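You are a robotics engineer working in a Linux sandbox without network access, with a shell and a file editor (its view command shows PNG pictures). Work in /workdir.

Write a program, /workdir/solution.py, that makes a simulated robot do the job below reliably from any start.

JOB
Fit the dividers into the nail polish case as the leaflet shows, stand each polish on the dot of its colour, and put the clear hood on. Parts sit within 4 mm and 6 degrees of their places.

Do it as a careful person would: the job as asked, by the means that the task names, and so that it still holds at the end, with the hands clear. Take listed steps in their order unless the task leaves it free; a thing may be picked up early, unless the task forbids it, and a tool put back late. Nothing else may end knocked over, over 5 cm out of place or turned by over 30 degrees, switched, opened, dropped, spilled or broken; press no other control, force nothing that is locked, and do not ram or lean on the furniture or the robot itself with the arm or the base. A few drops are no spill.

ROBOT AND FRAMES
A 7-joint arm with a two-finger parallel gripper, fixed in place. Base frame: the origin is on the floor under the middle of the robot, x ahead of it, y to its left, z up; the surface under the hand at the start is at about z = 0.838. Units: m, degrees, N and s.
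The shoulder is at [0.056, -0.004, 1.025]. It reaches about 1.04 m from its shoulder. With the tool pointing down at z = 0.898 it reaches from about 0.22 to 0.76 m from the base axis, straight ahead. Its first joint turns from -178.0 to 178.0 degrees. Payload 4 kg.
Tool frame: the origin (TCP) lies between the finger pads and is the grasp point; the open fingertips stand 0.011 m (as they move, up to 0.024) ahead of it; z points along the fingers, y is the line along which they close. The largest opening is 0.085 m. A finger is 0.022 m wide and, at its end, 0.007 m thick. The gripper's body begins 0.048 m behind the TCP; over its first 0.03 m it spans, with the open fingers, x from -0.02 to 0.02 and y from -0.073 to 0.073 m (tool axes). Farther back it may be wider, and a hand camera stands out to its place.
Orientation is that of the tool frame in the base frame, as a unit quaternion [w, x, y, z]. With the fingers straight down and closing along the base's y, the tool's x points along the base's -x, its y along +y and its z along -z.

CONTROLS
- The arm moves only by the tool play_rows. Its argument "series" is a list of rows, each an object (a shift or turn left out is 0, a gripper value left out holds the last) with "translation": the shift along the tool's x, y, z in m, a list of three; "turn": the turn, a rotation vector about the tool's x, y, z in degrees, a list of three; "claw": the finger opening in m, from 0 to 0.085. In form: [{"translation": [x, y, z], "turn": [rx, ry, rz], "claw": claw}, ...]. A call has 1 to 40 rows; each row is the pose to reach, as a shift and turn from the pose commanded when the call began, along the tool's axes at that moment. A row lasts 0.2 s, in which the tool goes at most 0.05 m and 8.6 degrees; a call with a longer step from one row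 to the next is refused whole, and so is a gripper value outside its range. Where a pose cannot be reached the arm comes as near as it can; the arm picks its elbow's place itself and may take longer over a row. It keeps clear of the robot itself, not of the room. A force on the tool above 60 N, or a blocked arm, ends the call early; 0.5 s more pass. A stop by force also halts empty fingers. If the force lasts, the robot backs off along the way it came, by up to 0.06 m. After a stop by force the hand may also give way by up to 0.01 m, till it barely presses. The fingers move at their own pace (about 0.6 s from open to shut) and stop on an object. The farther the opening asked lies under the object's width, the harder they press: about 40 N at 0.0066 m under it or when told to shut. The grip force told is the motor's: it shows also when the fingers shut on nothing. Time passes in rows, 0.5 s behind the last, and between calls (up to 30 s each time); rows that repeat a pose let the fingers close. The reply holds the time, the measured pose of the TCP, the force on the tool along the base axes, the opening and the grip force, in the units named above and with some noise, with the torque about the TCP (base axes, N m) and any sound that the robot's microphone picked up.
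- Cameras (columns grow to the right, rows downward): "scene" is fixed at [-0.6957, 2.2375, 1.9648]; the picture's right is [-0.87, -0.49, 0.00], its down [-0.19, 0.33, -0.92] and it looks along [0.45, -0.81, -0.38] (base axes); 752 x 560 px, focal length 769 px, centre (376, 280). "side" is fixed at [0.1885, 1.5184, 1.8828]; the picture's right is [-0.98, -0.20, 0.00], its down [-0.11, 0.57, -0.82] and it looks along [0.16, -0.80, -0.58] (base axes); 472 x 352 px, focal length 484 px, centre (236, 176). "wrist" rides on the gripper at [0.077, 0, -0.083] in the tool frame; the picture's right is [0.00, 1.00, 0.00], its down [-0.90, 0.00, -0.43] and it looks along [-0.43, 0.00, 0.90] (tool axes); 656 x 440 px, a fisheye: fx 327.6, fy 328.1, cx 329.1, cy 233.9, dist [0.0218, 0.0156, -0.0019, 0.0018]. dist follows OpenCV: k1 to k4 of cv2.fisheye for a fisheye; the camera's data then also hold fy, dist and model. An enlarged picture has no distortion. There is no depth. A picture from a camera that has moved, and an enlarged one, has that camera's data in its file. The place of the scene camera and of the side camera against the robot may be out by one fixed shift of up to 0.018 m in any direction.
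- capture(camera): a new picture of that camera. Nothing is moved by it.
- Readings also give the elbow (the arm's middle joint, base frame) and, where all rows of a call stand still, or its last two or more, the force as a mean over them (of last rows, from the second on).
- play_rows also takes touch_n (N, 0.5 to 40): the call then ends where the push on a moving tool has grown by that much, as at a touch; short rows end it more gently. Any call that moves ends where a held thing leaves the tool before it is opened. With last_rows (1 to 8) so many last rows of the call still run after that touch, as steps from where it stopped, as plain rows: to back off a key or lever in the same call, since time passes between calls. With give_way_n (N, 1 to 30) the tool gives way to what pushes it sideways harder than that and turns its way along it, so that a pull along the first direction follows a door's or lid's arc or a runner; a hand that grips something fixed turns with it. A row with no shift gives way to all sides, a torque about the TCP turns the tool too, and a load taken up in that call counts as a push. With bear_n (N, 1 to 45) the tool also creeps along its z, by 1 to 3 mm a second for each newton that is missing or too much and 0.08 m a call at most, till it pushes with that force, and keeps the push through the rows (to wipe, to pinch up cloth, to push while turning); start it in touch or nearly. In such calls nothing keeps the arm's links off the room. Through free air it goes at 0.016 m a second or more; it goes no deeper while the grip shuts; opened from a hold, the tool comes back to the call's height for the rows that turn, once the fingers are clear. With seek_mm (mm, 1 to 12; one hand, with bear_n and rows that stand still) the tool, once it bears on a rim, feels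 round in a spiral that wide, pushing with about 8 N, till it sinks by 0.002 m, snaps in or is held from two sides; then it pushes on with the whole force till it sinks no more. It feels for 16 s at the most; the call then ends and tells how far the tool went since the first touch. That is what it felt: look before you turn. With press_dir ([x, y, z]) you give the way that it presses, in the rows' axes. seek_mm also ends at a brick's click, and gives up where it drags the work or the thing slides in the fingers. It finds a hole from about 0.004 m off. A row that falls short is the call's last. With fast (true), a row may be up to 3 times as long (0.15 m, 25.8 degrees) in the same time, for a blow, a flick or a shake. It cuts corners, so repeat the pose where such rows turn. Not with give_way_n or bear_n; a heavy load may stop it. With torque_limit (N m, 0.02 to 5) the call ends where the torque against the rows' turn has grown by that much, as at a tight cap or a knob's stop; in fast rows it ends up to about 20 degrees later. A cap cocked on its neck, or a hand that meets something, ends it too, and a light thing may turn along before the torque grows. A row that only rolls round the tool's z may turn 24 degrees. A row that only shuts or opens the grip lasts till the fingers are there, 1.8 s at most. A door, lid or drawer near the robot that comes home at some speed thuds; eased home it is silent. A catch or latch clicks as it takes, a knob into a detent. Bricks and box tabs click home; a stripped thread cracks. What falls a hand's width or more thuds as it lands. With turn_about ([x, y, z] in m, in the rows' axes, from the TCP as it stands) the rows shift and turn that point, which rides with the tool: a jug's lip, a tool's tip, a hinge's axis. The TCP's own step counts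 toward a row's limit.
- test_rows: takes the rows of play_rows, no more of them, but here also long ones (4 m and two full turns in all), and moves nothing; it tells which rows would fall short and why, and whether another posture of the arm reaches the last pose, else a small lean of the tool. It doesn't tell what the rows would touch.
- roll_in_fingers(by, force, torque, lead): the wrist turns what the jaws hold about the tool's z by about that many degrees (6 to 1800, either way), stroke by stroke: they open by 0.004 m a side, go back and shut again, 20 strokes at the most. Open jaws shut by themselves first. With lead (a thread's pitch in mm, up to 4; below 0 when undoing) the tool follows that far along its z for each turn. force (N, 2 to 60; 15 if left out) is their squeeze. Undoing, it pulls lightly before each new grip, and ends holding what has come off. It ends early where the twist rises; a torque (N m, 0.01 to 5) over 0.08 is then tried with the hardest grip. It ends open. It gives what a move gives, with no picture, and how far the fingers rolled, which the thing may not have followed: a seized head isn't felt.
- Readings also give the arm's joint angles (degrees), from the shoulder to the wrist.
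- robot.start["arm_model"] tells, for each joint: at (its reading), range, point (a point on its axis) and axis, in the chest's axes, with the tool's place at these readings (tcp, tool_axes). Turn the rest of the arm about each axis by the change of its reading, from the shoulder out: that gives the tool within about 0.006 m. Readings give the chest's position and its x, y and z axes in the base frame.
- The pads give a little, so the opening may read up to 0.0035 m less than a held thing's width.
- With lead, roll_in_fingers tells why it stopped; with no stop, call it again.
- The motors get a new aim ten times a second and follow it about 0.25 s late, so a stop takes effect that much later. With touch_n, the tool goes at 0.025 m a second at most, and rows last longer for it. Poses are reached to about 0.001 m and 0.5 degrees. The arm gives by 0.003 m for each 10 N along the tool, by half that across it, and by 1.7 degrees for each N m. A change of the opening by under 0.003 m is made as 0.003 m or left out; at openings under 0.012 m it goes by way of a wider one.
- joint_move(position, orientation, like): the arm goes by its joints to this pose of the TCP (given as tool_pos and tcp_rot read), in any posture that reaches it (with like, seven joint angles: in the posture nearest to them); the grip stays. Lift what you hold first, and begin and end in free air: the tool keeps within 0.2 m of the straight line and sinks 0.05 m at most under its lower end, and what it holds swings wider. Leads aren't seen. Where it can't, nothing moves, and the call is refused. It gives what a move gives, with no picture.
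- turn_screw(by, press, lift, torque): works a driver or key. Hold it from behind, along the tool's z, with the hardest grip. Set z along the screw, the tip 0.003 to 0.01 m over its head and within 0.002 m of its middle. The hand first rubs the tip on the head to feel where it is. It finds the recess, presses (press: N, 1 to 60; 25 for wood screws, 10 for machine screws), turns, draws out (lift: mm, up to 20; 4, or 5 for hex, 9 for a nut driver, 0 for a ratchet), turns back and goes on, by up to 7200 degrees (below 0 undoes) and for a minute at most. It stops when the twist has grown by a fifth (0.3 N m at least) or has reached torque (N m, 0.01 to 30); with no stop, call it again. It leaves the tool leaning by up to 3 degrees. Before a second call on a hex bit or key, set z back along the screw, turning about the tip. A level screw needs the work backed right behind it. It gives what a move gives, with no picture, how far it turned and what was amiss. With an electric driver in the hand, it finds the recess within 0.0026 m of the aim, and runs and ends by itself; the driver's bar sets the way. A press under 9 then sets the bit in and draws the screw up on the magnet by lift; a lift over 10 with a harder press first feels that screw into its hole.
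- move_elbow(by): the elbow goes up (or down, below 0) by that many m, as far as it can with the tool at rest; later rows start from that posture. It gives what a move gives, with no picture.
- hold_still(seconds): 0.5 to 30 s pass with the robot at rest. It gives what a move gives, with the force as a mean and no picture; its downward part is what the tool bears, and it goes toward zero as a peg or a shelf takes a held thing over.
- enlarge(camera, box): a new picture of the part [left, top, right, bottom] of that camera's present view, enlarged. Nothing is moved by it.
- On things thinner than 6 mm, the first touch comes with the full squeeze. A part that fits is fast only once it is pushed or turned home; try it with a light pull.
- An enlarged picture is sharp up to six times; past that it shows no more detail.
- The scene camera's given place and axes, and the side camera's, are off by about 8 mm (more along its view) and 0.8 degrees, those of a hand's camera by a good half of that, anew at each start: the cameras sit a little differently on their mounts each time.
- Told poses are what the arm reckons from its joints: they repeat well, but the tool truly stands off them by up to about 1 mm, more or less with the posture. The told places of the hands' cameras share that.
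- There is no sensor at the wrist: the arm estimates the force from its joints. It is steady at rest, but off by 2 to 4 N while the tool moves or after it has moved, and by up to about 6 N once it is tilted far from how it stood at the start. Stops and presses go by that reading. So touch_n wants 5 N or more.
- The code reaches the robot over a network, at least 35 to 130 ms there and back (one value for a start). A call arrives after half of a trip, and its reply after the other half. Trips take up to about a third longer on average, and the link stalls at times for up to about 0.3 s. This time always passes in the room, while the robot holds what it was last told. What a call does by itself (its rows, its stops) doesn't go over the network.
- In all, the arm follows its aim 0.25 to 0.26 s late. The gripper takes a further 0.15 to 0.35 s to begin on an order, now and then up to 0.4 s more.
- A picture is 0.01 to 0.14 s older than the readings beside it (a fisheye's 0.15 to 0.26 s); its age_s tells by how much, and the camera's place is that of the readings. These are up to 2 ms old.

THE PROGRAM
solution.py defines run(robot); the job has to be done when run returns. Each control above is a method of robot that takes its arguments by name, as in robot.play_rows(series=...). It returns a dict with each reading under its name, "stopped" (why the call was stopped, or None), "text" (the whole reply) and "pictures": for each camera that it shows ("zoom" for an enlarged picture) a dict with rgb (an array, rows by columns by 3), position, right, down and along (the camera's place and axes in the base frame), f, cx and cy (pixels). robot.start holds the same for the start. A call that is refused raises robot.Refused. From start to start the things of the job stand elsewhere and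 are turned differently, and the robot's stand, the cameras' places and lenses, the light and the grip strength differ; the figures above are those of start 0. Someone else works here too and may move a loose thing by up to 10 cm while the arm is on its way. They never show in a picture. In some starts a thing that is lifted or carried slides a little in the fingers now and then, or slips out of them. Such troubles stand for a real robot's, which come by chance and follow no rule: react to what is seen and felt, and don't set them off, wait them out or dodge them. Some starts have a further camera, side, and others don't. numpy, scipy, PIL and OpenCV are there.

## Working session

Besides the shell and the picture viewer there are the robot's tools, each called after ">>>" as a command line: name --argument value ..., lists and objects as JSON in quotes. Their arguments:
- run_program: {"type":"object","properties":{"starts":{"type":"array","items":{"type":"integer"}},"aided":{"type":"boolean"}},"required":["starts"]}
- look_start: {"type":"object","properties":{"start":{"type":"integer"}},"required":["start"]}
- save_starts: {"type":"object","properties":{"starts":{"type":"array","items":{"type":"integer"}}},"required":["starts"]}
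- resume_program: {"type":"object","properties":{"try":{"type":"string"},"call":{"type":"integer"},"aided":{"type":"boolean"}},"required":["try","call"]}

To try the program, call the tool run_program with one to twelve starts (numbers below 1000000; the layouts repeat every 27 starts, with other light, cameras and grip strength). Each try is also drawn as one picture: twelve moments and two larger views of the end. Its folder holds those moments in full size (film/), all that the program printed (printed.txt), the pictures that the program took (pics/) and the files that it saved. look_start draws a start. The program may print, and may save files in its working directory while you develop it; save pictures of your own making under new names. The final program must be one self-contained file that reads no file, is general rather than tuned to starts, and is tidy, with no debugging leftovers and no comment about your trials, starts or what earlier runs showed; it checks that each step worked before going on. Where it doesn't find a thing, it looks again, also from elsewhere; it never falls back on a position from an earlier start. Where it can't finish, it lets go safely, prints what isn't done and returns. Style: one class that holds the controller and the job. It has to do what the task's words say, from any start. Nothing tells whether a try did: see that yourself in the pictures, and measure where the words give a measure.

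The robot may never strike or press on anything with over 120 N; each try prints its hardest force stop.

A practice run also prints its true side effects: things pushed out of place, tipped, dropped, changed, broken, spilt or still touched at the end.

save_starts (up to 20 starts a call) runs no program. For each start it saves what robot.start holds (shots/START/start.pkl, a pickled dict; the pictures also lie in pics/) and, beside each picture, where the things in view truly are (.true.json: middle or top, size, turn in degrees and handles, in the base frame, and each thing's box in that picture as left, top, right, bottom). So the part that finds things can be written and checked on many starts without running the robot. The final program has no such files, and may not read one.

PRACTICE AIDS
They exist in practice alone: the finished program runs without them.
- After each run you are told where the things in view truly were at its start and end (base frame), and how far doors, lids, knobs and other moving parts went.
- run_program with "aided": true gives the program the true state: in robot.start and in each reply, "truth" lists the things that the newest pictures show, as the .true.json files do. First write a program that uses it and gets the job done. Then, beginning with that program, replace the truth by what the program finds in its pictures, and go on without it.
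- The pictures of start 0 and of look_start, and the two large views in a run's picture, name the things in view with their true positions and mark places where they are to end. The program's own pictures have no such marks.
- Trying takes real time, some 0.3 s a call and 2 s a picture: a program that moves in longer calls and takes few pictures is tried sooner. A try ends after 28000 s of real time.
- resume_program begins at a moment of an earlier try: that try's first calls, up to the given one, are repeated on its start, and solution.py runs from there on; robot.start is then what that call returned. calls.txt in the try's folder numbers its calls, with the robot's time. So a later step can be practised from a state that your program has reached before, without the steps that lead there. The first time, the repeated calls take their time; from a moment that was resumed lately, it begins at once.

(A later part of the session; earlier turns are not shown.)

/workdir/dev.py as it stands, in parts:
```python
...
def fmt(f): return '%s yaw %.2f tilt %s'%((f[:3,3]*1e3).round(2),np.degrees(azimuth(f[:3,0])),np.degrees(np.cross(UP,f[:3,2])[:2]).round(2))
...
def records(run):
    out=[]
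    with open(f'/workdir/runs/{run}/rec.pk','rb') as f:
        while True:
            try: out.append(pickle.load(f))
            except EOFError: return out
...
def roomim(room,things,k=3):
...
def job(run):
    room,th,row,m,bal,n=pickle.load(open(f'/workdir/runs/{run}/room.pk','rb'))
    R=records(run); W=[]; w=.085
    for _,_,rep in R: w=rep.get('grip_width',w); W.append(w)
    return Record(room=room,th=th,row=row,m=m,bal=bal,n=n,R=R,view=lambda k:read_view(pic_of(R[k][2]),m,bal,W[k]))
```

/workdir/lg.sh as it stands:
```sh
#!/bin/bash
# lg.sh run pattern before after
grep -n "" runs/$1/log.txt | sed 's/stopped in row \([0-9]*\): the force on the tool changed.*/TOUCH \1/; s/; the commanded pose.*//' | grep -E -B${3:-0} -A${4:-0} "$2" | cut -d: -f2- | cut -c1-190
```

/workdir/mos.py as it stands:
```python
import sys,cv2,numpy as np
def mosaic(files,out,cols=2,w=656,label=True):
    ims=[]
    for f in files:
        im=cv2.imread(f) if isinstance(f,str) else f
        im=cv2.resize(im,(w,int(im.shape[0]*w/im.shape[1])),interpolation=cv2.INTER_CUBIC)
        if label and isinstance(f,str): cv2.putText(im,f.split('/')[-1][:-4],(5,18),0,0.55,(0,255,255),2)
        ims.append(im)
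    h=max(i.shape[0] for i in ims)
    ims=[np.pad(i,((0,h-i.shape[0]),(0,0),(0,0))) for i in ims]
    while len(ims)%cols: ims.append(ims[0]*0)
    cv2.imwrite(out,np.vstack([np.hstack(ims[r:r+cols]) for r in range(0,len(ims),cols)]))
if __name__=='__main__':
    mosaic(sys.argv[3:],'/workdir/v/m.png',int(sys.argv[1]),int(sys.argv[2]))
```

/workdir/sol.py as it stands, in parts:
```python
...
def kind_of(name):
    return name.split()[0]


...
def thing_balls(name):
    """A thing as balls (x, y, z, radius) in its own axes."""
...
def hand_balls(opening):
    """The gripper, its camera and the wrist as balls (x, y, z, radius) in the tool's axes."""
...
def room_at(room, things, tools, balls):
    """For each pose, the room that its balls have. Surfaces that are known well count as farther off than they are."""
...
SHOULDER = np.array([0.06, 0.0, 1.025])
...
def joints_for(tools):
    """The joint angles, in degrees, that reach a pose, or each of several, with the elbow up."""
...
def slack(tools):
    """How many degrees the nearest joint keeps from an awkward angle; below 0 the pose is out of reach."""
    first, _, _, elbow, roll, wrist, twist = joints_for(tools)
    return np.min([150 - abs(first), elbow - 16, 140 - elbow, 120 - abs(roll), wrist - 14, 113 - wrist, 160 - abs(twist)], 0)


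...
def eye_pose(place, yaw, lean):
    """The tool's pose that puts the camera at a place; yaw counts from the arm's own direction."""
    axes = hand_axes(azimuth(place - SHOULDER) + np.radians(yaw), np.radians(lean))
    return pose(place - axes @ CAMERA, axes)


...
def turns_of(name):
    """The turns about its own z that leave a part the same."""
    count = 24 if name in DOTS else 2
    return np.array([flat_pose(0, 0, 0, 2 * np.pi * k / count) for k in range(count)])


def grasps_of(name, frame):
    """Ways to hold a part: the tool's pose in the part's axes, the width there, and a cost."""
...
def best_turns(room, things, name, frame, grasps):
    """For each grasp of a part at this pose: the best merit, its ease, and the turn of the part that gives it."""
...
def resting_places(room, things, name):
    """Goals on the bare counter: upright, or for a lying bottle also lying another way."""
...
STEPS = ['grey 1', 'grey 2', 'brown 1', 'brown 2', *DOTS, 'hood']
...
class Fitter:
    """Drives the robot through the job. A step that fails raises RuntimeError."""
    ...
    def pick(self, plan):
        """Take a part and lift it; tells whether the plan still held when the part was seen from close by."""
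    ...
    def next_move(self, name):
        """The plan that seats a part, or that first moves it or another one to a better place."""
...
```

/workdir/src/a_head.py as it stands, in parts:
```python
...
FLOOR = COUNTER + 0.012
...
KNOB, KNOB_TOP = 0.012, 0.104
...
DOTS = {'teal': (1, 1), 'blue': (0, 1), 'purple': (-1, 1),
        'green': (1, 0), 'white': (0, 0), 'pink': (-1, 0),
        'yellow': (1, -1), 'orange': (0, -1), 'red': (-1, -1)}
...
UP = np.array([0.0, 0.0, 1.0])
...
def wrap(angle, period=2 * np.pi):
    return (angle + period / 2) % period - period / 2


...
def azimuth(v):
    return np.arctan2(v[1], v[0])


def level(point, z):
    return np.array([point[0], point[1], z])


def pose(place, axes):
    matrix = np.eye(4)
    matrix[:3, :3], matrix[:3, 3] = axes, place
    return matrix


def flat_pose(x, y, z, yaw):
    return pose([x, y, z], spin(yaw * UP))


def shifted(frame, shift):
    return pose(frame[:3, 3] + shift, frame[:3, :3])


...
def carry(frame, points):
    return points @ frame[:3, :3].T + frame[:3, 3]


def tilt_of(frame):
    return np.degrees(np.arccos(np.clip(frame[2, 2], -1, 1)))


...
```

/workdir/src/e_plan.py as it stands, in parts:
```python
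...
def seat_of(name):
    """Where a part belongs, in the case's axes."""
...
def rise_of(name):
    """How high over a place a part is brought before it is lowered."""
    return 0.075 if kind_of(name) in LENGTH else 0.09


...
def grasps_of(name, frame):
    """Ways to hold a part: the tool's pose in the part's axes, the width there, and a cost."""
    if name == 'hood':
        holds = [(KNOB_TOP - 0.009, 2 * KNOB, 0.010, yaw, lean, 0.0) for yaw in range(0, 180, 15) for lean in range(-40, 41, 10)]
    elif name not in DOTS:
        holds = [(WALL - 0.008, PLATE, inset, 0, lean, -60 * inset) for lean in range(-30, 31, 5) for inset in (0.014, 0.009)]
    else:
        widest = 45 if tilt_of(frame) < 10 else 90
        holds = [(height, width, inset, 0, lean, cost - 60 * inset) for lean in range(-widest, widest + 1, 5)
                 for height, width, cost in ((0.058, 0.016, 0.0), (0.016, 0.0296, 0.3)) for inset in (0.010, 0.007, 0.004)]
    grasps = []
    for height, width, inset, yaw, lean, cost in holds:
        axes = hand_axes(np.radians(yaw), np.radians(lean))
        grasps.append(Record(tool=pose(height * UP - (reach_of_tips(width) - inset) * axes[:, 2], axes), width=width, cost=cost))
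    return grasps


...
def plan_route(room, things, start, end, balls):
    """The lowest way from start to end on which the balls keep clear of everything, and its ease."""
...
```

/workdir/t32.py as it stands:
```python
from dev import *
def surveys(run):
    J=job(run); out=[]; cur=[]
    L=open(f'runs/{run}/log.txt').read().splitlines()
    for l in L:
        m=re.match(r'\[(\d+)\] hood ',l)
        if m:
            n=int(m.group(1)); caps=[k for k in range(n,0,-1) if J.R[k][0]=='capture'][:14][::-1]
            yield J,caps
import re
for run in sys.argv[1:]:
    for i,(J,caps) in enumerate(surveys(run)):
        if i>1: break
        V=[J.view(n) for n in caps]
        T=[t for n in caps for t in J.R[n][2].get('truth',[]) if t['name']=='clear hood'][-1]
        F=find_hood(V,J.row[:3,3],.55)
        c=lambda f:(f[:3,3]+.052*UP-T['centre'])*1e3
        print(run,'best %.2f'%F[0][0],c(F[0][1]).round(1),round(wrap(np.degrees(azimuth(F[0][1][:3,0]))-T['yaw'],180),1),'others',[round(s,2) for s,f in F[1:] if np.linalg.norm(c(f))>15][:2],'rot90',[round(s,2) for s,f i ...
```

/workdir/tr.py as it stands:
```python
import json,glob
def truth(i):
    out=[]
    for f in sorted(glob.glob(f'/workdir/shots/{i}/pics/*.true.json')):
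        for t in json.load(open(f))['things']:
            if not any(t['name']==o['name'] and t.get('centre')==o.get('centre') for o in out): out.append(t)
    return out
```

```bash
cd /workdir; cat > t33.py <<'E'
from dev import *
J=job('017_start31'); room,th=J.room,J.th
for n,f in th.items(): print(n,fmt(f),'r %.3f'%np.linalg.norm((f[:3,3]-SHOULDER)[:2]))
cv2.imwrite('v/m.png',roomim(room,th,6))
G=grasps_of('hood',th['hood'])
P=best_turns(room,th,'hood',th['hood'],G)
print(len(P))
for p in sorted(P,key=lambda p:-p.merit)[:10]:
    t=th['hood']@p.turn@p.grasp.tool; print(round(p.merit,2),round(p.ease,2),joints_for(t).round(),180-tilt_of(t))
print(resting_places(room,th,'hood'))
for g in G:
    tools=th['hood']@turns_of('hood')@g.tool
    s=slack(flat_pose(0,0,.09,0)@tools)
    for t,k in zip(tools,s):
        if k>0: print('slack',k.round(1),'lean',round(180-tilt_of(t)),joints_for(t).round(),room_at(room,{o:f for o,f in th.items() if o!='hood'},t[None],hand_balls(.038)),room_at(None,{'hood':th['hood']},t[None],hand_balls(.038)))
E
python3 t33.py | cut -c1-200 | head -90
```

```text
case [454.34 338.86 850.  ] yaw -51.32 tilt [ 0. -0.] r 0.520
grey 1 [469.96 351.36 850.  ] yaw -51.32 tilt [ 0. -0.] r 0.540
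grey 2 [438.73 326.36 850.  ] yaw -51.32 tilt [ 0. -0.] r 0.500
brown 1 [468.71 320.9  850.  ] yaw 38.68 tilt [ 0. -0.] r 0.520
hood [762.61 142.31 845.66] yaw 135.98 tilt [ 0.11 -0.05] r 0.717
brown 2 [690.9  211.25 846.  ] yaw 46.01 tilt [-0.5  -0.52] r 0.665
teal [371.94 581.03 846.  ] yaw 0.00 tilt [0. 0.] r 0.659
blue [214.96 565.11 846.  ] yaw 0.00 tilt [0. 0.] r 0.586
purple [274.28 480.41 846.  ] yaw 0.00 tilt [0. 0.] r 0.526
green [298.27 724.54 852.7 ] yaw -44.56 tilt [-40.82  40.2 ] r 0.763
white [211.26 700.54 846.  ] yaw 0.00 tilt [0. 0.] r 0.717
pink [429.75 543.68 846.  ] yaw 0.00 tilt [0. 0.] r 0.657
yellow [313.45 602.4  846.  ] yaw 0.00 tilt [0. 0.] r 0.654
orange [402.   492.31 846.  ] yaw 0.00 tilt [0. 0.] r 0.599
red [303.74 527.83 846.  ] yaw 0.00 tilt [0. 0.] r 0.581
0
[(array([[-0.71907076, -0.69493687,  0.        ,  0.56239414],
       [ 0.69493687, -0.71907076,  0.        ,  0.02316924],
       [ 0.        ,  0.        ,  1.        ,  0.838     ],
       [ 0.        ,  0.        ,  0.        ,  1.        ]]), np.float64(2.1989473102793142)), (array([[-0.71907076, -0.69493687,  0.        ,  0.17207119],
       [ 0.69493687, -0.71907076,  0.        ,  0.37955105],
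       [ 0.        ,  0.        ,  1.        ,  0.838     ],
       [ 0.        ,  0.        ,  0.        ,  1.        ]]), np.float64(3.4092442591529766)), (array([[-0.71907076, -0.69493687,  0.        ,  0.13813007],
       [ 0.69493687, -0.71907076,  0.        ,  0.41349217],
       [ 0.        ,  0.        ,  1.        ,  0.838     ],
       [ 0.        ,  0.        ,  0.        ,  1.        ]]), np.float64(3.542468425630003)), (array([[-0.71907076, -0.69493687,  0.        ,  0.09570365],
       [ 0.69493687, -0.71907076,  0.        ,  0.45591858],
       [ 0.        ,  0.        ,  1.        ,  0.838     ],
       [ 0.        ,  0.        ,  0.        ,  1.        ]]), np.float64(3.7108995922846413))]
slack 32.5 lean 40 [27. 51.  0. 59. 43. 63. 91.] [0.08043049] [0.00529885]
slack 20.3 lean 30 [ 23.  52.   0.  50.  30.  68. 104.] [0.08050731] [0.00636757]
slack 20.3 lean 30 [ 23.  52.   0.  50.  30.  68. -76.] [0.06537835] [0.00636757]
slack 32.5 lean 40 [ 27.  51.   0.  59.  43.  63. -89.] [0.07293441] [0.00529885]
slack 43.1 lean 40 [25. 44.  0. 72. 45. 47. 99.] [0.11039976] [0.00529885]
slack 34.5 lean 30 [ 21.  46.   0.  62.  28.  55. 117.] [0.1036254] [0.00636757]
slack 16.1 lean 20 [ 18.  51.   0.  48.  16.  68. 129.] [0.08696041] [0.00800728]
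slack 16.1 lean 20 [ 18.  51.   0.  48.  16.  68. -51.] [0.04475696] [0.00800728]
slack 34.5 lean 30 [ 21.  46.   0.  62.  28.  55. -63.] [0.06647367] [0.00636757]
slack 43.1 lean 40 [ 25.  44.   0.  72.  45.  47. -81.] [0.08952845] [0.00529885]
slack 28.7 lean 40 [ 21.  39.   0.  82.  44.  32. 113.] [0.11474347] [0.00529885]
slack 18.9 lean 30 [ 18.  42.   0.  70.  22.  44. 135.] [0.1089478] [0.00636757]
slack 10.8 lean 20 [ 16.  48.   0.  54.  11.  61. 146.] [0.08695907] [0.00800728]
slack 24.3 lean 20 [ 16.  48.   0.  54.  11.  61. -34.] [0.04485666] [0.00800728]
slack 43.2 lean 30 [ 18.  42.   0.  70.  22.  44. -45.] [0.06621717] [0.00636757]
slack 28.7 lean 40 [ 21.  39.   0.  82.  44.  32. -67.] [0.08896138] [0.00529885]
slack 6.4 lean 40 [ 16.  37.   0.  87.  29.  19. 141.] [0.10876818] [0.00529885]
slack 28.4 lean 20 [ 13.  46.   0.  58.   5.  57. -14.] [0.04572918] [0.00800728]
slack 37.0 lean 30 [ 14.  40.   0.  74.  11.  37. -20.] [0.06536415] [0.00636757]
slack 18.2 lean 40 [ 16.  37.   0.  87.  29.  19. -39.] [0.08660929] [0.00529885]
slack 29.1 lean 20 [11. 46.  0. 58. -2. 56.  6.] [0.0506276] [0.00800728]
slack 35.8 lean 30 [10. 40.  0. 75. -5. 36.  9.] [0.06597028] [0.00636757]
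slack 16.1 lean 40 [ 10.  36.   0.  88. -15.  17.  19.] [0.08403403] [0.00529885]
slack 24.0 lean 40 [   4.   38.    0.   84.  -41.   27. -121.] [0.10184875] [0.00529885]
slack 11.0 lean 30 [   6.   41.    0.   72.  -19.   41. -143.] [0.10120234] [0.00636757]
slack 4.0 lean 20 [   8.   47.    0.   56.   -9.   59. -154.] [0.08664092] [0.00800728]
slack 26.4 lean 20 [ 8. 47.  0. 56. -9. 59. 26.] [0.05862707] [0.00800728]
slack 40.4 lean 30 [  6.  41.   0.  72. -19.  41.  37.] [0.06797764] [0.00636757]
slack 24.0 lean 40 [  4.  38.   0.  84. -41.  27.  59.] [0.08144515] [0.00529885]
slack 37.2 lean 40 [  -1.   42.    0.   77.  -46.   41. -103.] [0.09905792] [0.00529885]
slack 30.0 lean 30 [   2.   44.    0.   65.  -27.   51. -123.] [0.09220692] [0.00636757]
slack 19.9 lean 20 [   6.   49.    0.   51.  -14.   65. -135.] [0.08119462] [0.00800728]
slack 19.9 lean 20 [  6.  49.   0.  51. -14.  65.  45.] [0.0586427] [0.00800728]
slack 38.4 lean 30 [  2.  44.   0.  65. -27.  51.  57.] [0.07126791] [0.00636757]
slack 37.2 lean 40 [ -1.  42.   0.  77. -46.  41.  77.] [0.07896927] [0.00529885]
slack 39.2 lean 40 [ -4.  48.   0.  65. -44.  57. -94.] [0.05672147] [0.00529885]
slack 26.8 lean 30 [   0.   49.    0.   55.  -29.   63. -108.] [0.06867919] [0.00636757]
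slack 7.9 lean 20 [   4.   53.    0.   43.  -18.   74. -120.] [0.06981802] [0.00800728]
slack 7.9 lean 20 [  4.  53.   0.  43. -18.  74.  60.] [0.05597967] [0.00800728]
slack 26.8 lean 30 [  0.  49.   0.  55. -29.  63.  72.] [0.06650753] [0.00636757]
slack 39.2 lean 40 [ -4.  48.   0.  65. -44.  57.  86.] [0.05672147] [0.00529885]
slack 19.2 lean 40 [ -5.  56.   0.  47. -41.  74. -88.] [0.01291614] [0.00529885]
slack 6.2 lean 30 [ -1.  56.   0.  40. -30.  78. -98.] [0.03341919] [0.00636757]
slack 6.2 lean 30 [ -1.  56.   0.  40. -30.  78.  82.] [0.03341919] [0.00636757]
slack 19.2 lean 40 [ -5.  56.   0.  47. -41.  74.  92.] [0.01291614] [0.00529885]
slack 6.4 lean 40 [28. 60.  0. 38. 40. 82. 87.] [0.0358976] [0.00529885]
slack 6.4 lean 40 [ 28.  60.   0.  38.  40.  82. -93.] [0.0358976] [0.00529885]
```

View /workdir/v/m.png

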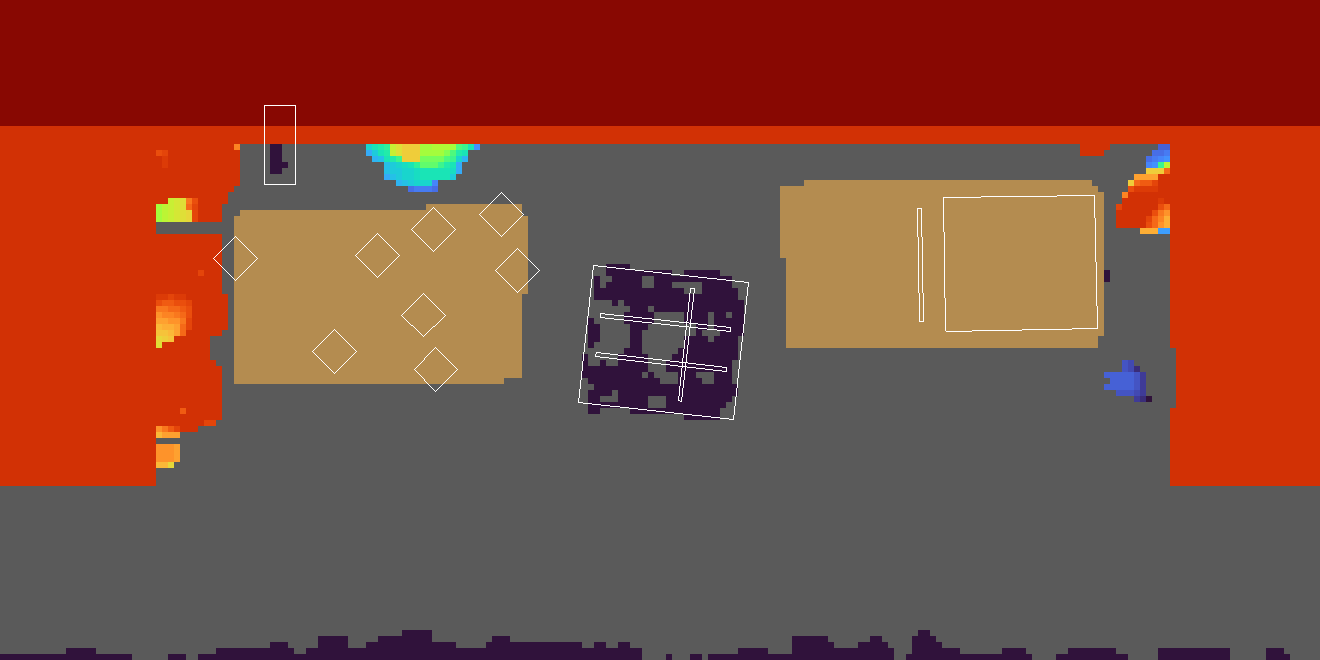

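```bash
cd /workdir && cat t11.py; ls v/room*.pk | wc -l; python3 - <<'E'
p='src/e_plan.py'; s=open(p).read()
s=s.replace("""        holds = [(KNOB_TOP - 0.009, 2 * KNOB, 0.010, yaw, lean, 0.0) for yaw in range(0, 180, 15) for lean in range(-40, 41, 10)]""",
"""        holds = [(KNOB_TOP - 0.009, 2 * KNOB, 0.010 - abs(lean) / 7000, yaw, lean, 0.0)
                 for yaw in range(0, 180, 15) for lean in range(-40, 41, 10)]""")
open(p,'w').write(s)
E
cat > t34.py <<'E'
from dev import *
import builtins
def ptext(p,th):
    t=th[p.name]@p.pick@p.grasp.tool; g=p.goal@p.put@p.grasp.tool
    ti=lambda t:np.degrees(np.arccos(min(1,-t[2,2])))
    return 'e%.2f w%d lean %d>%d q7 %d>%d'%(p.ease,p.grasp.width*1e3,round(ti(t)),round(ti(g)),joints_for(t)[6],joints_for(g)[6])
sol.note=lambda *a:None; sol.plan_text=ptext
def dry(i,room,th,row,verbose=False):
    F=Fitter.__new__(Fitter); F.room,F.things,F.row,F.seated,F.held=room,dict(th),row,{},None
    cur=eye_pose(level(carry(row,np.array([-.42,.07,0])),1.27),0,30); out=[]
    for name in STEPS:
        for k in range(5):
            if name not in F.things: out.append(name+' MISSING'); break
            try: p=F.next_move(name)
            except RuntimeError as e: out.append(name+' NO PLAN'); del F.things[name]; break
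            r=rise_of(p.name)*UP; a=shifted(F.things[p.name]@p.pick@p.grasp.tool,r); b=shifted(p.goal@p.put@p.grasp.tool,r)
            e1,_=plan_route(room,F.things,cur,a,hand_balls(p.grasp.width+.04))
            txt=ptext(p,F.things); tilt=tilt_of(F.things[p.name])
            del F.things[p.name]
            c=thing_balls(p.name); balls=np.vstack([hand_balls(p.grasp.width),np.column_stack([carry(np.linalg.inv(p.grasp.tool),c[:,:3]),c[:,3]])])
            e2,_=plan_route(room,F.things,a,b,balls); cur=b; F.things[p.name]=p.goal
            if verbose or p.ease<.9 or min(e1,e2)<.6 or (not p.seats and p.name!='hood'):
                out.append('%s(t%d)%s %s routes %.2f %.2f'%(p.name,tilt,'' if p.seats else '>aside t%d'%tilt_of(p.goal),txt,e1,e2))
            if p.seats: F.seated[name]=seat_of(name); break
        else: out.append(name+' LOOPS')
    print(i,' | '.join(out),flush=True)
if __name__=='__main__':
    for i in sys.argv[1:]:
        if '_' in i: J=job(i); dry(i,J.room,J.th,J.row)
        else:
            d=pickle.load(open(f'v/room{i}.pk','rb')); dry(i,*d[:3])
E
python3 -c "
import pickle,sol
d=pickle.load(open('v/room0.pk','rb')); print([type(x) for x in d])"
```

```text
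from dev import *
import resource
def true_things(d):
    th={'case':d.case,'hood':tframe(d.T['clear hood'][0])}
    for k,n in (('grey','long grey divider'),('brown','short brown divider')):
        for j,t in enumerate(sorted(d.T[n],key=lambda t:np.linalg.norm(np.array(t['centre'])-d.case[:3,3]))): th[k+' %d'%(j+1)]=tframe(t)
    return th
def prep(i):
    d=data(i); S=d.S; c=d.case[:3,3]; row=find_row(S,d.case); t0=time.time(); mark_ground(S,row); t1=time.time(); 
    if os.path.exists(f'/workdir/v/room{i}.pk'): th=pickle.load(open(f'/workdir/v/room{i}.pk','rb'))[1]
    else:
        th=true_things(d)
        for col in DOTS:
            t=d.T.get(col+' nail polish'); r=find_polish(S,col,c,.6,th)
            if t: r=[x for x in r if np.linalg.norm(x[1][:3,3]+.036*x[1][:3,2]-t[0]['centre'])<.01]
            if r: th[col]=r[0][1]
    t2=time.time(); room=new_room(row); carve(room,S,th)
    print(i,len(S),len(th),'t %.1f %.1f %.1f'%(t1-t0,t2-t1,time.time()-t2),resource.getrusage(0).ru_maxrss//1000,flush=True)
    pickle.dump((room,th,row),open(f'/workdir/v/room{i}.pk','wb'))
    return roomim(room,th,3)
if __name__=='__main__':
    from multiprocessing import Pool
    cv2.setNumThreads(1)
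    L=[int(a) for a in sys.argv[1:]]
    ims=Pool(2).map(prep,L)
    show([np.ascontiguousarray(i) for i in ims[:10]],3,660)
26
[<class 'types.SimpleNamespace'>, <class 'dict'>, <class 'numpy.ndarray'>]
```

```bash
cd /workdir && export OMP_NUM_THREADS=1 OPENBLAS_NUM_THREADS=1; ls v/room*.pk | tr '\n' ' '; (timeout 560 python3 t34.py 0 1 2 3 4 5 6 7 8 9 10 11 12 > v/o1.txt 2>&1 & timeout 560 python3 t34.py 13 14 15 16 17 18 19 20 21 23 24 25 26 > v/o2.txt 2>&1; wait); cat v/o1.txt v/o2.txt
```

```text
v/room0.pk v/room1.pk v/room10.pk v/room11.pk v/room12.pk v/room13.pk v/room14.pk v/room15.pk v/room16.pk v/room17.pk v/room18.pk v/room19.pk v/room2.pk v/room20.pk v/room21.pk v/room22.pk v/room23.pk v/room24.pk v/room25.pk v/room26.pk v/room3.pk v/room4.pk v/room5.pk v/room7.pk v/room8.pk v/room9.pk 0 hood(t0)>aside t0 e1.80 w24 lean 10>10 q7 121>70 routes -0.45 -0.34 | grey 1 LOOPS | grey 2 LOOPS | brown 1 LOOPS | brown 2 LOOPS | teal(t0) e1.00 w16 lean 20>20 q7 6>22 routes 1.00 -0.29 | blue(t90)>aside t0 e2.49 w16 lean 25>65 q7 -94>15 routes -0.41 0.71 | blue(t0)>aside t0 e2.06 w16 lean 15>15 q7 99>99 routes 1.00 1.00 | blue(t0)>aside t0 e2.06 w16 lean 15>15 q7 99>99 routes 1.00 1.00 | blue(t0)>aside t0 e2.06 w16 lean 15>15 q7 99>99 routes 1.00 1.00 | blue(t0)>aside t0 e2.06 w16 lean 15>15 q7 99>99 routes 1.00 1.00 | blue LOOPS | purple NO PLAN | green(t0) e1.82 w16 lean 40>40 q7 -67>68 routes 0.38 0.45 | white NO PLAN | yellow(t90) e1.35 w16 lean 30>60 q7 63>-146 routes 1.00 0.27 | orange(t0) e1.85 w16 lean 15>15 q7 -144>-90 routes 0.59 0.39 | red(t90) e1.25 w16 lean 10>80 q7 146>-148 routes 0.07 -0.29 | hood(t0) e0.79 w24 lean 40>40 q7 -17>85 routes -0.28 0.24
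1 hood(t0)>aside t0 e1.05 w24 lean 10>10 q7 130>46 routes -0.05 -0.51 | grey 1 LOOPS | grey 2(t0) e0.78 w4 lean 0>0 q7 15>-84 routes 0.12 0.83 | hood(t0)>aside t0 e2.75 w24 lean 0>0 q7 -37>-37 routes 0.54 1.00 | brown 1 LOOPS | brown 2 LOOPS | teal(t0) e1.02 w16 lean 20>20 q7 136>-52 routes 0.41 -0.45 | blue(t0) e1.61 w16 lean 40>40 q7 81>-55 routes 0.11 0.13 | purple(t0) e1.69 w16 lean 45>45 q7 73>56 routes -0.04 0.95 | green(t0)>aside t0 e1.00 w29 lean 35>35 q7 131>25 routes 0.98 0.77 | green(t0) e1.73 w16 lean 30>30 q7 57>-80 routes 0.58 -0.45 | white(t0)>aside t0 e1.61 w29 lean 45>45 q7 -69>25 routes -0.28 0.48 | white(t0) e1.04 w16 lean 30>30 q7 56>-56 routes 1.00 -0.40 | yellow(t90) e1.34 w16 lean 35>55 q7 44>138 routes 0.92 0.17 | orange(t0) e1.23 w16 lean 15>15 q7 81>-30 routes 0.13 0.18 | red(t0) e1.87 w16 lean 5>5 q7 -3>34 routes 0.19 0.91 | hood(t0) e1.78 w24 lean 20>20 q7 53>101 routes 0.97 0.58
2 hood(t0)>aside t0 e1.24 w24 lean 20>20 q7 -61>-59 routes -0.40 0.10 | grey 1 LOOPS | grey 2(t0) e0.84 w4 lean 30>30 q7 -144>-62 routes 0.71 1.00 | hood(t0)>aside t0 e2.13 w24 lean 10>10 q7 -74>-74 routes -0.09 1.00 | brown 1 LOOPS | brown 2 LOOPS | teal(t0) e1.59 w16 lean 25>25 q7 102>-92 routes 0.02 0.07 | blue NO PLAN | purple(t0)>aside t0 e2.28 w16 lean 15>15 q7 140>-7 routes -0.18 0.61 | green NO PLAN | yellow(t0) e1.90 w16 lean 35>35 q7 -93>-57 routes 0.98 0.45 | orange(t0) e0.99 w16 lean 0>0 q7 44>-59 routes 0.05 0.34 | red(t0) e1.14 w16 lean 0>0 q7 2>85 routes 0.24 0.90 | hood(t0) e2.49 w24 lean 40>40 q7 64>-69 routes 0.25 0.17
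3 pink(t0) e1.14 w16 lean 35>35 q7 -104>79 routes 0.38 0.67
13 grey 1(t0) e0.93 w4 lean 15>15 q7 17>9 routes -0.43 0.15 | grey 2(t0) e0.70 w4 lean 15>15 q7 24>19 routes 0.23 0.97 | hood(t0)>aside t0 e0.76 w24 lean 0>0 q7 61>-102 routes 0.38 -0.51 | brown 1 LOOPS | brown 2 LOOPS | teal(t0) e1.99 w16 lean 35>35 q7 39>70 routes -0.48 0.72 | blue(t0) e1.81 w16 lean 25>25 q7 79>59 routes 0.15 0.19 | purple(t0) e1.72 w16 lean 35>35 q7 -90>45 routes 0.56 0.69 | green NO PLAN | white NO PLAN | pink(t0) e1.92 w16 lean 10>10 q7 93>-40 routes 0.96 0.08 | yellow(t0) e2.17 w16 lean 30>30 q7 -101>-42 routes 0.16 -0.53 | orange(t0) e0.69 w16 lean 30>30 q7 -139>-46 routes -0.60 0.13 | red(t0)>aside t0 e1.02 w29 lean 30>30 q7 109>-36 routes -0.52 -0.16 | hood(t0) e2.34 w24 lean 20>20 q7 -64>117 routes -0.41 -0.47
14 grey 1(t0) e0.74 w4 lean 20>20 q7 -149>-62 routes -0.49 0.95 | hood(t0)>aside t0 e0.65 w24 lean 20>20 q7 143>53 routes 0.76 -0.58 | brown 1 LOOPS | brown 2 LOOPS | teal(t0) e1.54 w16 lean 15>15 q7 -1>-53 routes -0.48 0.11 | blue(t0) e1.22 w16 lean 35>35 q7 -110>-57 routes -0.41 -0.49 | purple(t0) e1.13 w16 lean 45>45 q7 -68>57 routes -0.41 0.17 | green NO PLAN | white(t0) e1.15 w16 lean 20>20 q7 -80>-62 routes 0.79 0.53 | pink(t0) e1.04 w16 lean 25>25 q7 -64>66 routes 0.29 0.86 | yellow(t0) e2.05 w16 lean 30>30 q7 -115>-42 routes 0.46 -0.22 | orange(t0) e1.23 w16 lean 15>15 q7 -142>-28 routes 0.03 0.03 | red(t0) e1.07 w16 lean 40>40 q7 -104>-48 routes -0.19 -0.11 | hood(t0) e1.01 w24 lean 20>20 q7 76>143 routes -0.28 -0.40
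15 
16 grey 1 NO PLAN | grey 2 NO PLAN | brown 1 NO PLAN | brown 2 NO PLAN | teal(t0) e1.83 w16 lean 25>25 q7 92>-63 routes 0.15 -0.21 | blue(t0) e1.03 w16 lean 40>40 q7 -87>-65 routes -0.50 -0.52 | purple(t90) e2.03 w16 lean 20>70 q7 -65>25 routes 0.02 0.95 | green(t0)>aside t0 e0.50 w29 lean 30>30 q7 -141>-50 routes 0.67 0.75 | green(t0) e2.12 w16 lean 45>45 q7 -51>56 routes 0.82 0.54 | white(t0) e1.85 w16 lean 30>30 q7 -74>97 routes 0.05 0.34 | pink(t0) e1.13 w16 lean 30>30 q7 78>110 routes 0.47 0.42 | yellow(t0) e1.89 w16 lean 10>10 q7 -93>-30 routes 0.80 0.00 | orange(t0) e1.88 w16 lean 25>25 q7 103>104 routes -0.33 0.48 | hood NO PLAN
```

```bash
cd /workdir && export OMP_NUM_THREADS=1 OPENBLAS_NUM_THREADS=1; ls -la --time-style=full-iso v/room*.pk | awk '{print $7,$9}' | cut -c1-8,19- | tr '\n' ' '; timeout 570 python3 t11.py $(seq 0 26) 2>&1 | tail -30
```

```text
01:04:06 v/room0.pk 01:04:34 v/room1.pk 01:43:41 v/room10.pk 01:06:10 v/room11.pk 01:05:22 v/room12.pk 01:05:48 v/room13.pk 01:06:14 v/room14.pk 01:43:46 v/room15.pk 01:06:40 v/room16.pk 01:07:05 v/room17.pk 01:07:28 v/room18.pk 01:06:43 v/room19.pk 01:04:59 v/room2.pk 01:07:07 v/room20.pk 01:07:36 v/room21.pk 01:43:51 v/room22.pk 01:43:46 v/room23.pk 01:43:51 v/room24.pk 01:43:55 v/room25.pk 01:08:03 v/room26.pk 01:43:36 v/room3.pk 01:04:05 v/room4.pk 01:43:41 v/room5.pk 01:04:56 v/room7.pk 01:43:36 v/room8.pk 01:05:42 v/room9.pk 4 11 15 t 2.7 0.0 5.2 274
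0 11 15 t 2.5 0.0 5.5 273
1 11 15 t 2.2 0.0 5.4 285
5 14 15 t 3.0 0.0 6.3 274
2 11 15 t 2.4 0.0 5.4 285
3 14 15 t 3.1 0.0 7.5 285
8 14 15 t 3.6 0.0 5.4 285
6 11 15 t 2.2 19.4 5.3 282
9 11 15 t 2.6 0.0 5.8 290
7 11 15 t 2.6 0.0 6.0 282
12 11 15 t 2.5 0.0 6.0 286
10 14 15 t 3.5 0.0 7.3 290
13 11 15 t 2.6 0.0 4.4 293
11 11 15 t 2.5 0.0 5.9 290
14 11 15 t 1.9 0.0 4.5 293
16 11 15 t 2.6 0.0 6.1 290
15 14 15 t 2.6 0.0 5.5 293
17 11 15 t 2.4 0.0 4.4 291
20 11 15 t 2.5 0.0 5.2 293
18 11 15 t 2.4 0.0 5.9 291
21 11 15 t 1.8 0.0 4.4 293
19 11 15 t 2.6 0.0 6.1 291
22 14 15 t 2.5 0.0 5.3 293
23 14 15 t 2.5 0.0 5.4 293
24 14 15 t 3.4 0.0 7.0 291
25 14 15 t 3.3 0.0 7.0 291
26 11 15 t 2.2 0.0 4.7 291
```

```bash
cd /workdir && export OMP_NUM_THREADS=1 OPENBLAS_NUM_THREADS=1; (timeout 570 python3 t34.py 0 1 2 3 4 5 6 7 8 9 10 11 12 13 > v/o1.txt 2>&1 & timeout 570 python3 t34.py 14 15 16 17 18 19 20 21 22 23 24 25 26 017_start31 > v/o2.txt 2>&1; wait); cat v/o1.txt v/o2.txt | cut -c1-700
```

```text
0 
1 
2 grey 1(t0) e2.04 w4 lean 0>0 q7 8>-89 routes 0.57 1.00
3 
4 green NO PLAN
5 
6 grey 1(t0) e2.04 w4 lean 0>0 q7 18>-89 routes 0.28 1.00 | blue(t0) e1.13 w16 lean 20>20 q7 48>-45 routes -0.10 0.11 | purple(t0) e1.41 w16 lean 5>5 q7 -10>-4 routes 0.13 0.17 | green(t0) e1.23 w16 lean 15>15 q7 139>-34 routes 0.24 0.10 | pink NO PLAN | hood(t0) e3.00 w24 lean 0>0 q7 18>-29 routes 0.43 0.62
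7 hood(t0)>aside t0 e1.90 w24 lean 10>10 q7 103>75 routes 0.98 -0.03 | brown 2(t0) e1.01 w4 lean 5>5 q7 29>-11 routes 0.19 0.98
8 teal(t14) e0.62 w16 lean 28>40 q7 -130>-61 routes 0.98 0.92
9 
14 
15 
16 
17 hood(t0)>aside t0 e1.87 w24 lean 10>10 q7 -27>79 routes 0.85 -0.13 | brown 2(t0) e1.01 w4 lean 5>5 q7 31>-8 routes 0.32 0.76 | green NO PLAN
18 brown 2(t0) e0.74 w4 lean 15>15 q7 42>16 routes 1.00 1.00 | blue(t90) e1.76 w16 lean 15>75 q7 135>-141 routes 0.53 -0.01
19 orange(t90)>aside t90 e2.25 w16 lean 0>0 q7 -16>89 routes 1.00 1.00
20 
21 
22 
23 
24 blue NO PLAN
```

```bash
cd /workdir && ./lg.sh 017_start38 'TROUBLE' 6 1; cat > mv.py <<'E'
"""things that truly moved while not near the hand"""
from ev import *
def tool_of(rep):
    w,x,y,z=rep['tcp_rot']; return pose(rep['tool_pos'],Rotation.from_quat([x,y,z,w]).as_matrix())
for run in sys.argv[1:]:
    R=records(run); last={}; out=[]; T=None; near={}
    for n,(name,kw,rep) in enumerate(R):
        if 'tcp_rot' in rep: T=tool_of(rep)
        cnt={}
        for t in rep.get('truth',[]): cnt.setdefault(t['name'],[]).append(np.array(t['centre']))
        for k,ps in last.items():
            if min(np.linalg.norm(p-T[:3,3]) for p in ps)<.06: near[k]=n
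        for k,ps in cnt.items():
            if k in last and len(ps)>=len(last[k]):
                d=max(min(np.linalg.norm(p-q) for p in ps) for q in last[k])
                if d>.004 and near.get(k,-9)<n-1 and min(np.linalg.norm(p-T[:3,3]) for p in ps)>.06: out.append('%s@%d %.0fmm (hand %.0f)'%(k,n,d*1e3,min(np.linalg.norm(p-T[:3,3]) for p in last[k])*1e3))
            if k not in last or len(ps)>=len(last[k]): last[k]=ps
    print(run,out[:6])
E
python3 mv.py $(cd runs; ls -d 016_* 017_*)
```

```text
[237] lowered -0.0028 None
[238]    play 3 [386.5 457.4 919.2] err [ 0.3 -0.1  1.6] 0.2 F [0.3, 0.3, 0.5] w 0.0304 0.0 q [ 31  38 -41  90  37  51 -39]  
[239]    play 5 [386.6 457.4 949.6] err [-0.3 -0.1 -1. ] 0.1 F [1.0, -1.1, -1.4] w 0.0304 0.0 q [ 31  36 -42  87  35  55 -37]  
[240]    play 5 [ 386.5  457.3 1009.3] err [ 0.3 -0.1 -0.7] 0.1 F [0.1, -0.6, -0.5] w 0.0304 0.0 q [ 30  32 -44  80  31  63 -33]  
[241] case again 0.9003 d[-0.  -0.2  0. ] r[-0.  0. -0.] [388.9 459.9 850. ] yaw -45.0 tilt [-0.  0.]
[242] again white 0.4803 0.1438 d[-0.5  1.2 -0. ] r[-0. -0. -0.] [389.4 461.1 850. ] yaw -45.0 tilt [-0.  0.]
[242] TROUBLE the white part is not where it should be
[244]    play 2 [ 386.6  457.3 1020. ] err [-0.5  0.1 -0.5] 0.1 F [1.8, 0.4, -1.9] w 0.0304 0.0 q [ 30  32 -44  79  30  65 -32]  
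016_start22 []
016_start28 []
016_start29 []
016_start30 []
016_start32 []
016_start34 []
017_start29 []
017_start30 ['perfume bottle@49 295mm (hand 401)']
017_start31 []
017_start33 []
017_start36 ['perfume bottle@48 295mm (hand 412)']
017_start37 []
017_start38 ['perfume bottle@52 295mm (hand 403)', 'perfume bottle@264 295mm (hand 432)', 'perfume bottle@268 295mm (hand 403)']
017_start39 ['perfume bottle@362 295mm (hand 401)', 'perfume bottle@404 295mm (hand 435)']
```

```bash
cd /workdir && cat > st.py <<'E'
import sys,re,numpy as np,collections
D=collections.defaultdict(list)
for run in sys.argv[1:]:
    L=open(f'runs/{run}/log.txt').read().splitlines()
    for i,l in enumerate(L):
        m=re.match(r'\[(\d+)\] again (\w+)( \d)? ([-\d.e]+) ([-\d.e]+)',l)
        if m:
            seat=i+1<len(L) and ('SEAT' in L[i+1] or 'case again' in L[i-1])
            rev='case again' in ''.join(L[max(0,i-20):i]) and 'lowered' not in ''.join(L[max(0,i-6):i])
            D[m.group(2),('review' if rev else 'seat') if seat else 'rest'].append((float(m.group(4)),float(m.group(5))))
        m=re.match(r'\[(\d+)\] in hand (\w+)( \d)? ([-\d.e]+)',l)
        if m: D[m.group(2),'hand'].append((float(m.group(4)),1))
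        m=re.match(r'\[(\d+)\] SEAT (\w+)( \d)? ([-\d.e]+)',l)
        if m: D[m.group(2),'~SEAT'].append((-float(m.group(4)),1))
        m=re.match(r'\[(\d+)\] case again ([-\d.e]+)',l)
        if m: D['case','again'].append((float(m.group(2)),1))
for k in sorted(D,key=lambda k:k[::-1]):
    a=np.array(D[k]); print(k,len(a),'sup',np.sort(a[:,0])[:3].round(2),'med %.2f'%np.median(a[:,0]),*(('col',np.sort(a[:,1])[:3].round(2),'med %.2f'%np.median(a[:,1])) if a[:,1].min()<1 else ()))
E
python3 st.py $(cd runs; ls -d 017_*)
```

```text
('case', 'again') 230 sup [0.48 0.49 0.51] med 0.83
('blue', 'hand') 7 sup [0.67 0.77 0.78] med 0.79
('brown', 'hand') 15 sup [0.71 0.74 0.76] med 0.81
('green', 'hand') 9 sup [0.62 0.75 0.76] med 0.76
('grey', 'hand') 16 sup [0.72 0.73 0.73] med 0.85
('hood', 'hand') 13 sup [0.61 0.65 0.66] med 0.73
('orange', 'hand') 7 sup [0.73 0.75 0.76] med 0.80
('pink', 'hand') 9 sup [0.71 0.79 0.8 ] med 0.81
('purple', 'hand') 7 sup [0.73 0.78 0.8 ] med 0.82
('red', 'hand') 7 sup [0.68 0.72 0.77] med 0.77
('teal', 'hand') 7 sup [0.78 0.79 0.8 ] med 0.80
('white', 'hand') 7 sup [0.7  0.8  0.82] med 0.84
('yellow', 'hand') 7 sup [0.75 0.76 0.77] med 0.80
('blue', 'rest') 7 sup [0.57 0.57 0.62] med 0.65 col [0.46 0.49 0.55] med 0.57
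('brown', 'rest') 15 sup [0.83 0.88 0.89] med 0.91
('green', 'rest') 7 sup [0.41 0.42 0.66] med 0.66 col [0.37 0.43 0.47] med 0.47
('grey', 'rest') 16 sup [0.85 0.9  0.9 ] med 0.92
('hood', 'rest') 21 sup [0.47 0.51 0.52] med 0.73
('orange', 'rest') 7 sup [0.65 0.76 0.79] med 0.84 col [0.45 0.54 0.57] med 0.57
('pink', 'rest') 7 sup [0.46 0.67 0.68] med 0.70 col [0.42 0.47 0.49] med 0.52
('purple', 'rest') 7 sup [0.5  0.61 0.62] med 0.64 col [0.5  0.5  0.52] med 0.54
('red', 'rest') 7 sup [0.67 0.68 0.68] med 0.69 col [0.46 0.48 0.49] med 0.50
('teal', 'rest') 7 sup [0.58 0.59 0.63] med 0.65 col [0.45 0.5  0.5 ] med 0.54
('white', 'rest') 7 sup [0.51 0.51 0.62] med 0.64 col [0.33 0.48 0.49] med 0.50
('yellow', 'rest') 7 sup [0.68 0.68 0.69] med 0.70 col [0.48 0.51 0.52] med 0.56
('blue', 'review') 14 sup [0.4  0.42 0.42] med 0.45 col [0.69 0.72 0.72] med 0.73
('green', 'review') 14 sup [0.48 0.48 0.48] med 0.50 col [0.6  0.61 0.61] med 0.62
('orange', 'review') 13 sup [0.4  0.41 0.41] med 0.43 col [0.41 0.41 0.42] med 0.48
('pink', 'review') 13 sup [0.49 0.5  0.5 ] med 0.54 col [0.47 0.53 0.61] med 0.68
('purple', 'review') 14 sup [0.53 0.55 0.56] med 0.57 col [0.73 0.73 0.75] med 0.76
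('red', 'review') 13 sup [0.51 0.51 0.53] med 0.57 col [0.46 0.48 0.5 ] med 0.52
('teal', 'review') 14 sup [0.48 0.54 0.57] med 0.58 col [0.7  0.73 0.73] med 0.74
('white', 'review') 14 sup [0.47 0.49 0.51] med 0.55 col [0.22 0.28 0.29] med 0.33
('yellow', 'review') 13 sup [0.5  0.57 0.57] med 0.62 col [0.5  0.5  0.51] med 0.52
('blue', 'seat') 7 sup [0.54 0.54 0.57] med 0.62 col [0.42 0.43 0.46] med 0.50
('brown', 'seat') 15 sup [0.79 0.83 0.85] med 0.86
('green', 'seat') 7 sup [0.45 0.53 0.56] med 0.64 col [0.5  0.56 0.57] med 0.58
('grey', 'seat') 16 sup [0.81 0.81 0.82] med 0.88
('hood', 'seat') 6 sup [0.66 0.68 0.69] med 0.70
('orange', 'seat') 7 sup [0.61 0.64 0.65] med 0.66 col [0.39 0.45 0.5 ] med 0.54
('pink', 'seat') 7 sup [0.57 0.57 0.58] med 0.61 col [0.3  0.47 0.48] med 0.49
('purple', 'seat') 7 sup [0.52 0.64 0.67] med 0.68 col [0.4  0.5  0.56] med 0.60
('red', 'seat') 7 sup [0.62 0.65 0.65] med 0.65 col [0.5  0.55 0.56] med 0.57
('teal', 'seat') 7 sup [0.57 0.66 0.69] med 0.69 col [0.43 0.55 0.58] med 0.61
('white', 'seat') 7 sup [0.48 0.53 0.54] med 0.54 col [0.14 0.27 0.4 ] med 0.41
('yellow', 'seat') 7 sup [0.63 0.65 0.67] med 0.68 col [0.47 0.49 0.5 ] med 0.51
('blue', '~SEAT') 21 sup [-1.87 -1.77 -1.76] med -1.37
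('brown', '~SEAT') 15 sup [-1.08 -0.82 -0.55] med -0.27
('green', '~SEAT') 21 sup [-2.34 -2.07 -1.74] med -0.55
('grey', '~SEAT') 16 sup [-0.78 -0.61 -0.56] med -0.46
('hood', '~SEAT') 6 sup [-1.26 -0.92 -0.78] med -0.63
('orange', '~SEAT') 20 sup [-2.75 -2.34 -2.32] med -1.20
('pink', '~SEAT') 20 sup [-1.89 -1.83 -1.61] med -1.19
('purple', '~SEAT') 21 sup [-2.67 -2.47 -1.92] med -1.05
('red', '~SEAT') 20 sup [-1.95 -1.23 -0.97] med -0.75
('teal', '~SEAT') 21 sup [-2.06 -1.98 -1.76] med -1.41
('white', '~SEAT') 20 sup [-2.   -1.7  -1.44] med -1.06
('yellow', '~SEAT') 20 sup [-2.66 -2.02 -2.01] med -1.11
```

```bash
cd /workdir && ls runs/017_start29; tail -c 1500 runs/017_start29/printed.txt; cat runs/017_start29/calls.txt | tail -3; cat tr.py; python3 - <<'E'
from dev import *
R=records('017_start29'); 
for t in R[-1][2]['truth'][:4]: print(t)
E
```

```text
calls.txt
film
film.png
log.txt
pics
printed.txt
rec.pk
room.pk
solution.py
Not done: nothing
332 696.5 s play_rows
333 696.7 s enlarge
334 696.9 s enlarge
import json,glob
def truth(i):
    out=[]
    for f in sorted(glob.glob(f'/workdir/shots/{i}/pics/*.true.json')):
        for t in json.load(open(f))['things']:
            if not any(t['name']==o['name'] and t.get('centre')==o.get('centre') for o in out): out.append(t)
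    return out
{'name': 'nail polish case', 'centre': [0.477, 0.418, 0.861], 'size': [0.156, 0.138, 0.046], 'yaw': -45.0, 'tilt': 0, 'foot_top_z': [0.838, 0.884]}
{'name': 'long grey divider', 'centre': [0.491, 0.433, 0.867], 'size': [0.133, 0.004, 0.034], 'yaw': -45.0, 'tilt': 0, 'foot_top_z': [0.85, 0.884]}
{'name': 'short brown divider', 'centre': [0.494, 0.403, 0.867], 'size': [0.115, 0.004, 0.034], 'yaw': 45.0, 'tilt': 0, 'foot_top_z': [0.85, 0.884]}
{'name': 'long grey divider', 'centre': [0.463, 0.405, 0.867], 'size': [0.133, 0.004, 0.034], 'yaw': -45.0, 'tilt': 0, 'foot_top_z': [0.85, 0.884]}
```

```bash
cd /workdir && cat > fin.py <<'E'
"""python3 fin.py runs...: true final errors (aided recordings)"""
from dev import *
def final(run):
    R=records(run); last={}
    for _,_,rep in R:
        cnt={}
        for t in rep.get('truth',[]): cnt.setdefault(t['name'],[]).append(t)
        for k,v in cnt.items():
            if k not in last or len(v)>=len(last[k]): last[k]=v
    if 'nail polish case' not in last: return run+' no truth'
    c=last['nail polish case'][0]; case=flat_pose(*c['centre'][:2],FLOOR,np.radians(c['yaw'])); out=[]; worst=0
    for name in STEPS:
        k=kind_of(name); ts=last.get({'grey':'long grey divider','brown':'short brown divider','hood':'clear hood'}.get(k,k+' nail polish'),[])
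        seat=case@seat_of(name); mid=seat[:3,3]+UP*{'grey':.017,'brown':.017,'hood':.052}.get(k,.036)
        if not ts: out.append(name+' ?'); continue
        t=min(ts,key=lambda t:np.linalg.norm(mid-t['centre'])); e=(np.array(t['centre'])-mid)@case[:3,:3]*1e3
        ang=max(t['tilt'],0 if k in DOTS else abs(wrap(t['yaw']-np.degrees(azimuth(seat[:3,0])),180)))
        worst=max(worst,np.linalg.norm(e))
        if np.linalg.norm(e)>2.2 or ang>2: out.append('%s %s a%d'%(name,e.round(1),ang))
    return '%s worst %.1f calls %d t %.0f %s'%(run,worst,len(R),[r['t'] for _,_,r in R if 't' in r][-1],out)
if __name__=='__main__':
    for run in sys.argv[1:]: print(final(run))
E
python3 fin.py $(cd runs; ls -d 016_* 017_*) | cut -c1-250
```

```text
016_start22 worst 2.2 calls 342 t 682 ['red [1. 2. 0.] a0']
016_start28 worst 3.7 calls 403 t 801 ['blue [ 1.  -2.2  0. ] a0', 'white [-0.4  2.2  0. ] a0', 'yellow [ 2.6 -1.3  0. ] a0', 'red [-0.6  3.7  0. ] a0']
016_start29 worst 438.4 calls 128 t 250 ['brown 2 [45.6  1.4  0. ] a0', 'teal [-191.7   37.8   -4. ] a0', 'blue [-378.3  -63.3   -4. ] a0', 'purple [-161.9   40.6   -4. ] a0', 'green [-435.6   48.8   -4. ] a0', 'white [-224.2  -43.1   -4. ] a0', 'pin
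016_start30 worst 393.4 calls 16 t 11 ['grey 1 [136.4 -63.7  -4. ] a87', 'grey 2 [136.4 -23.7  -4. ] a87', 'brown 1 [189.3 -38.5  -4. ] a3', 'brown 2 [235.3 -38.5  -4. ] a3', 'teal [-166.6   71.8   -4. ] a0', 'blue [-388.5  -61.8   -4. ] a0', 'purple
016_start32 worst 4.2 calls 339 t 689 ['blue [-3. -3.  0.] a0', 'yellow [-2. -1.  0.] a0', 'hood [1. 2. 0.] a0']
016_start34 worst 3.4 calls 459 t 891 ['red [-0.7  3.3  0. ] a0']
017_start29 worst 2.5 calls 335 t 696 ['green [ 2.1 -1.4  0. ] a0']
017_start30 worst 2.1 calls 358 t 719 []
017_start31 worst 475.4 calls 250 t 520 ['brown 2 [46.4  0.3  0. ] a0', 'teal [-285.5   47.2   -4. ] a0', 'blue [-324.6  -83.4   -4. ] a0', 'purple [-176.2  -90.4   -4. ] a0', 'green [-447.2  157.6  -34. ] a91', 'white [-433.5   38.3   -4. ] a0', 'pi
017_start33 worst 1.6 calls 338 t 697 []
017_start36 worst 2.0 calls 334 t 660 []
017_start37 worst 1.8 calls 343 t 697 []
017_start38 worst 2.2 calls 377 t 749 ['purple [-1.4  1.7  0. ] a0']
017_start39 worst 337.3 calls 474 t 918 ['hood [ 313.2 -124.6  -12. ] a5']
```

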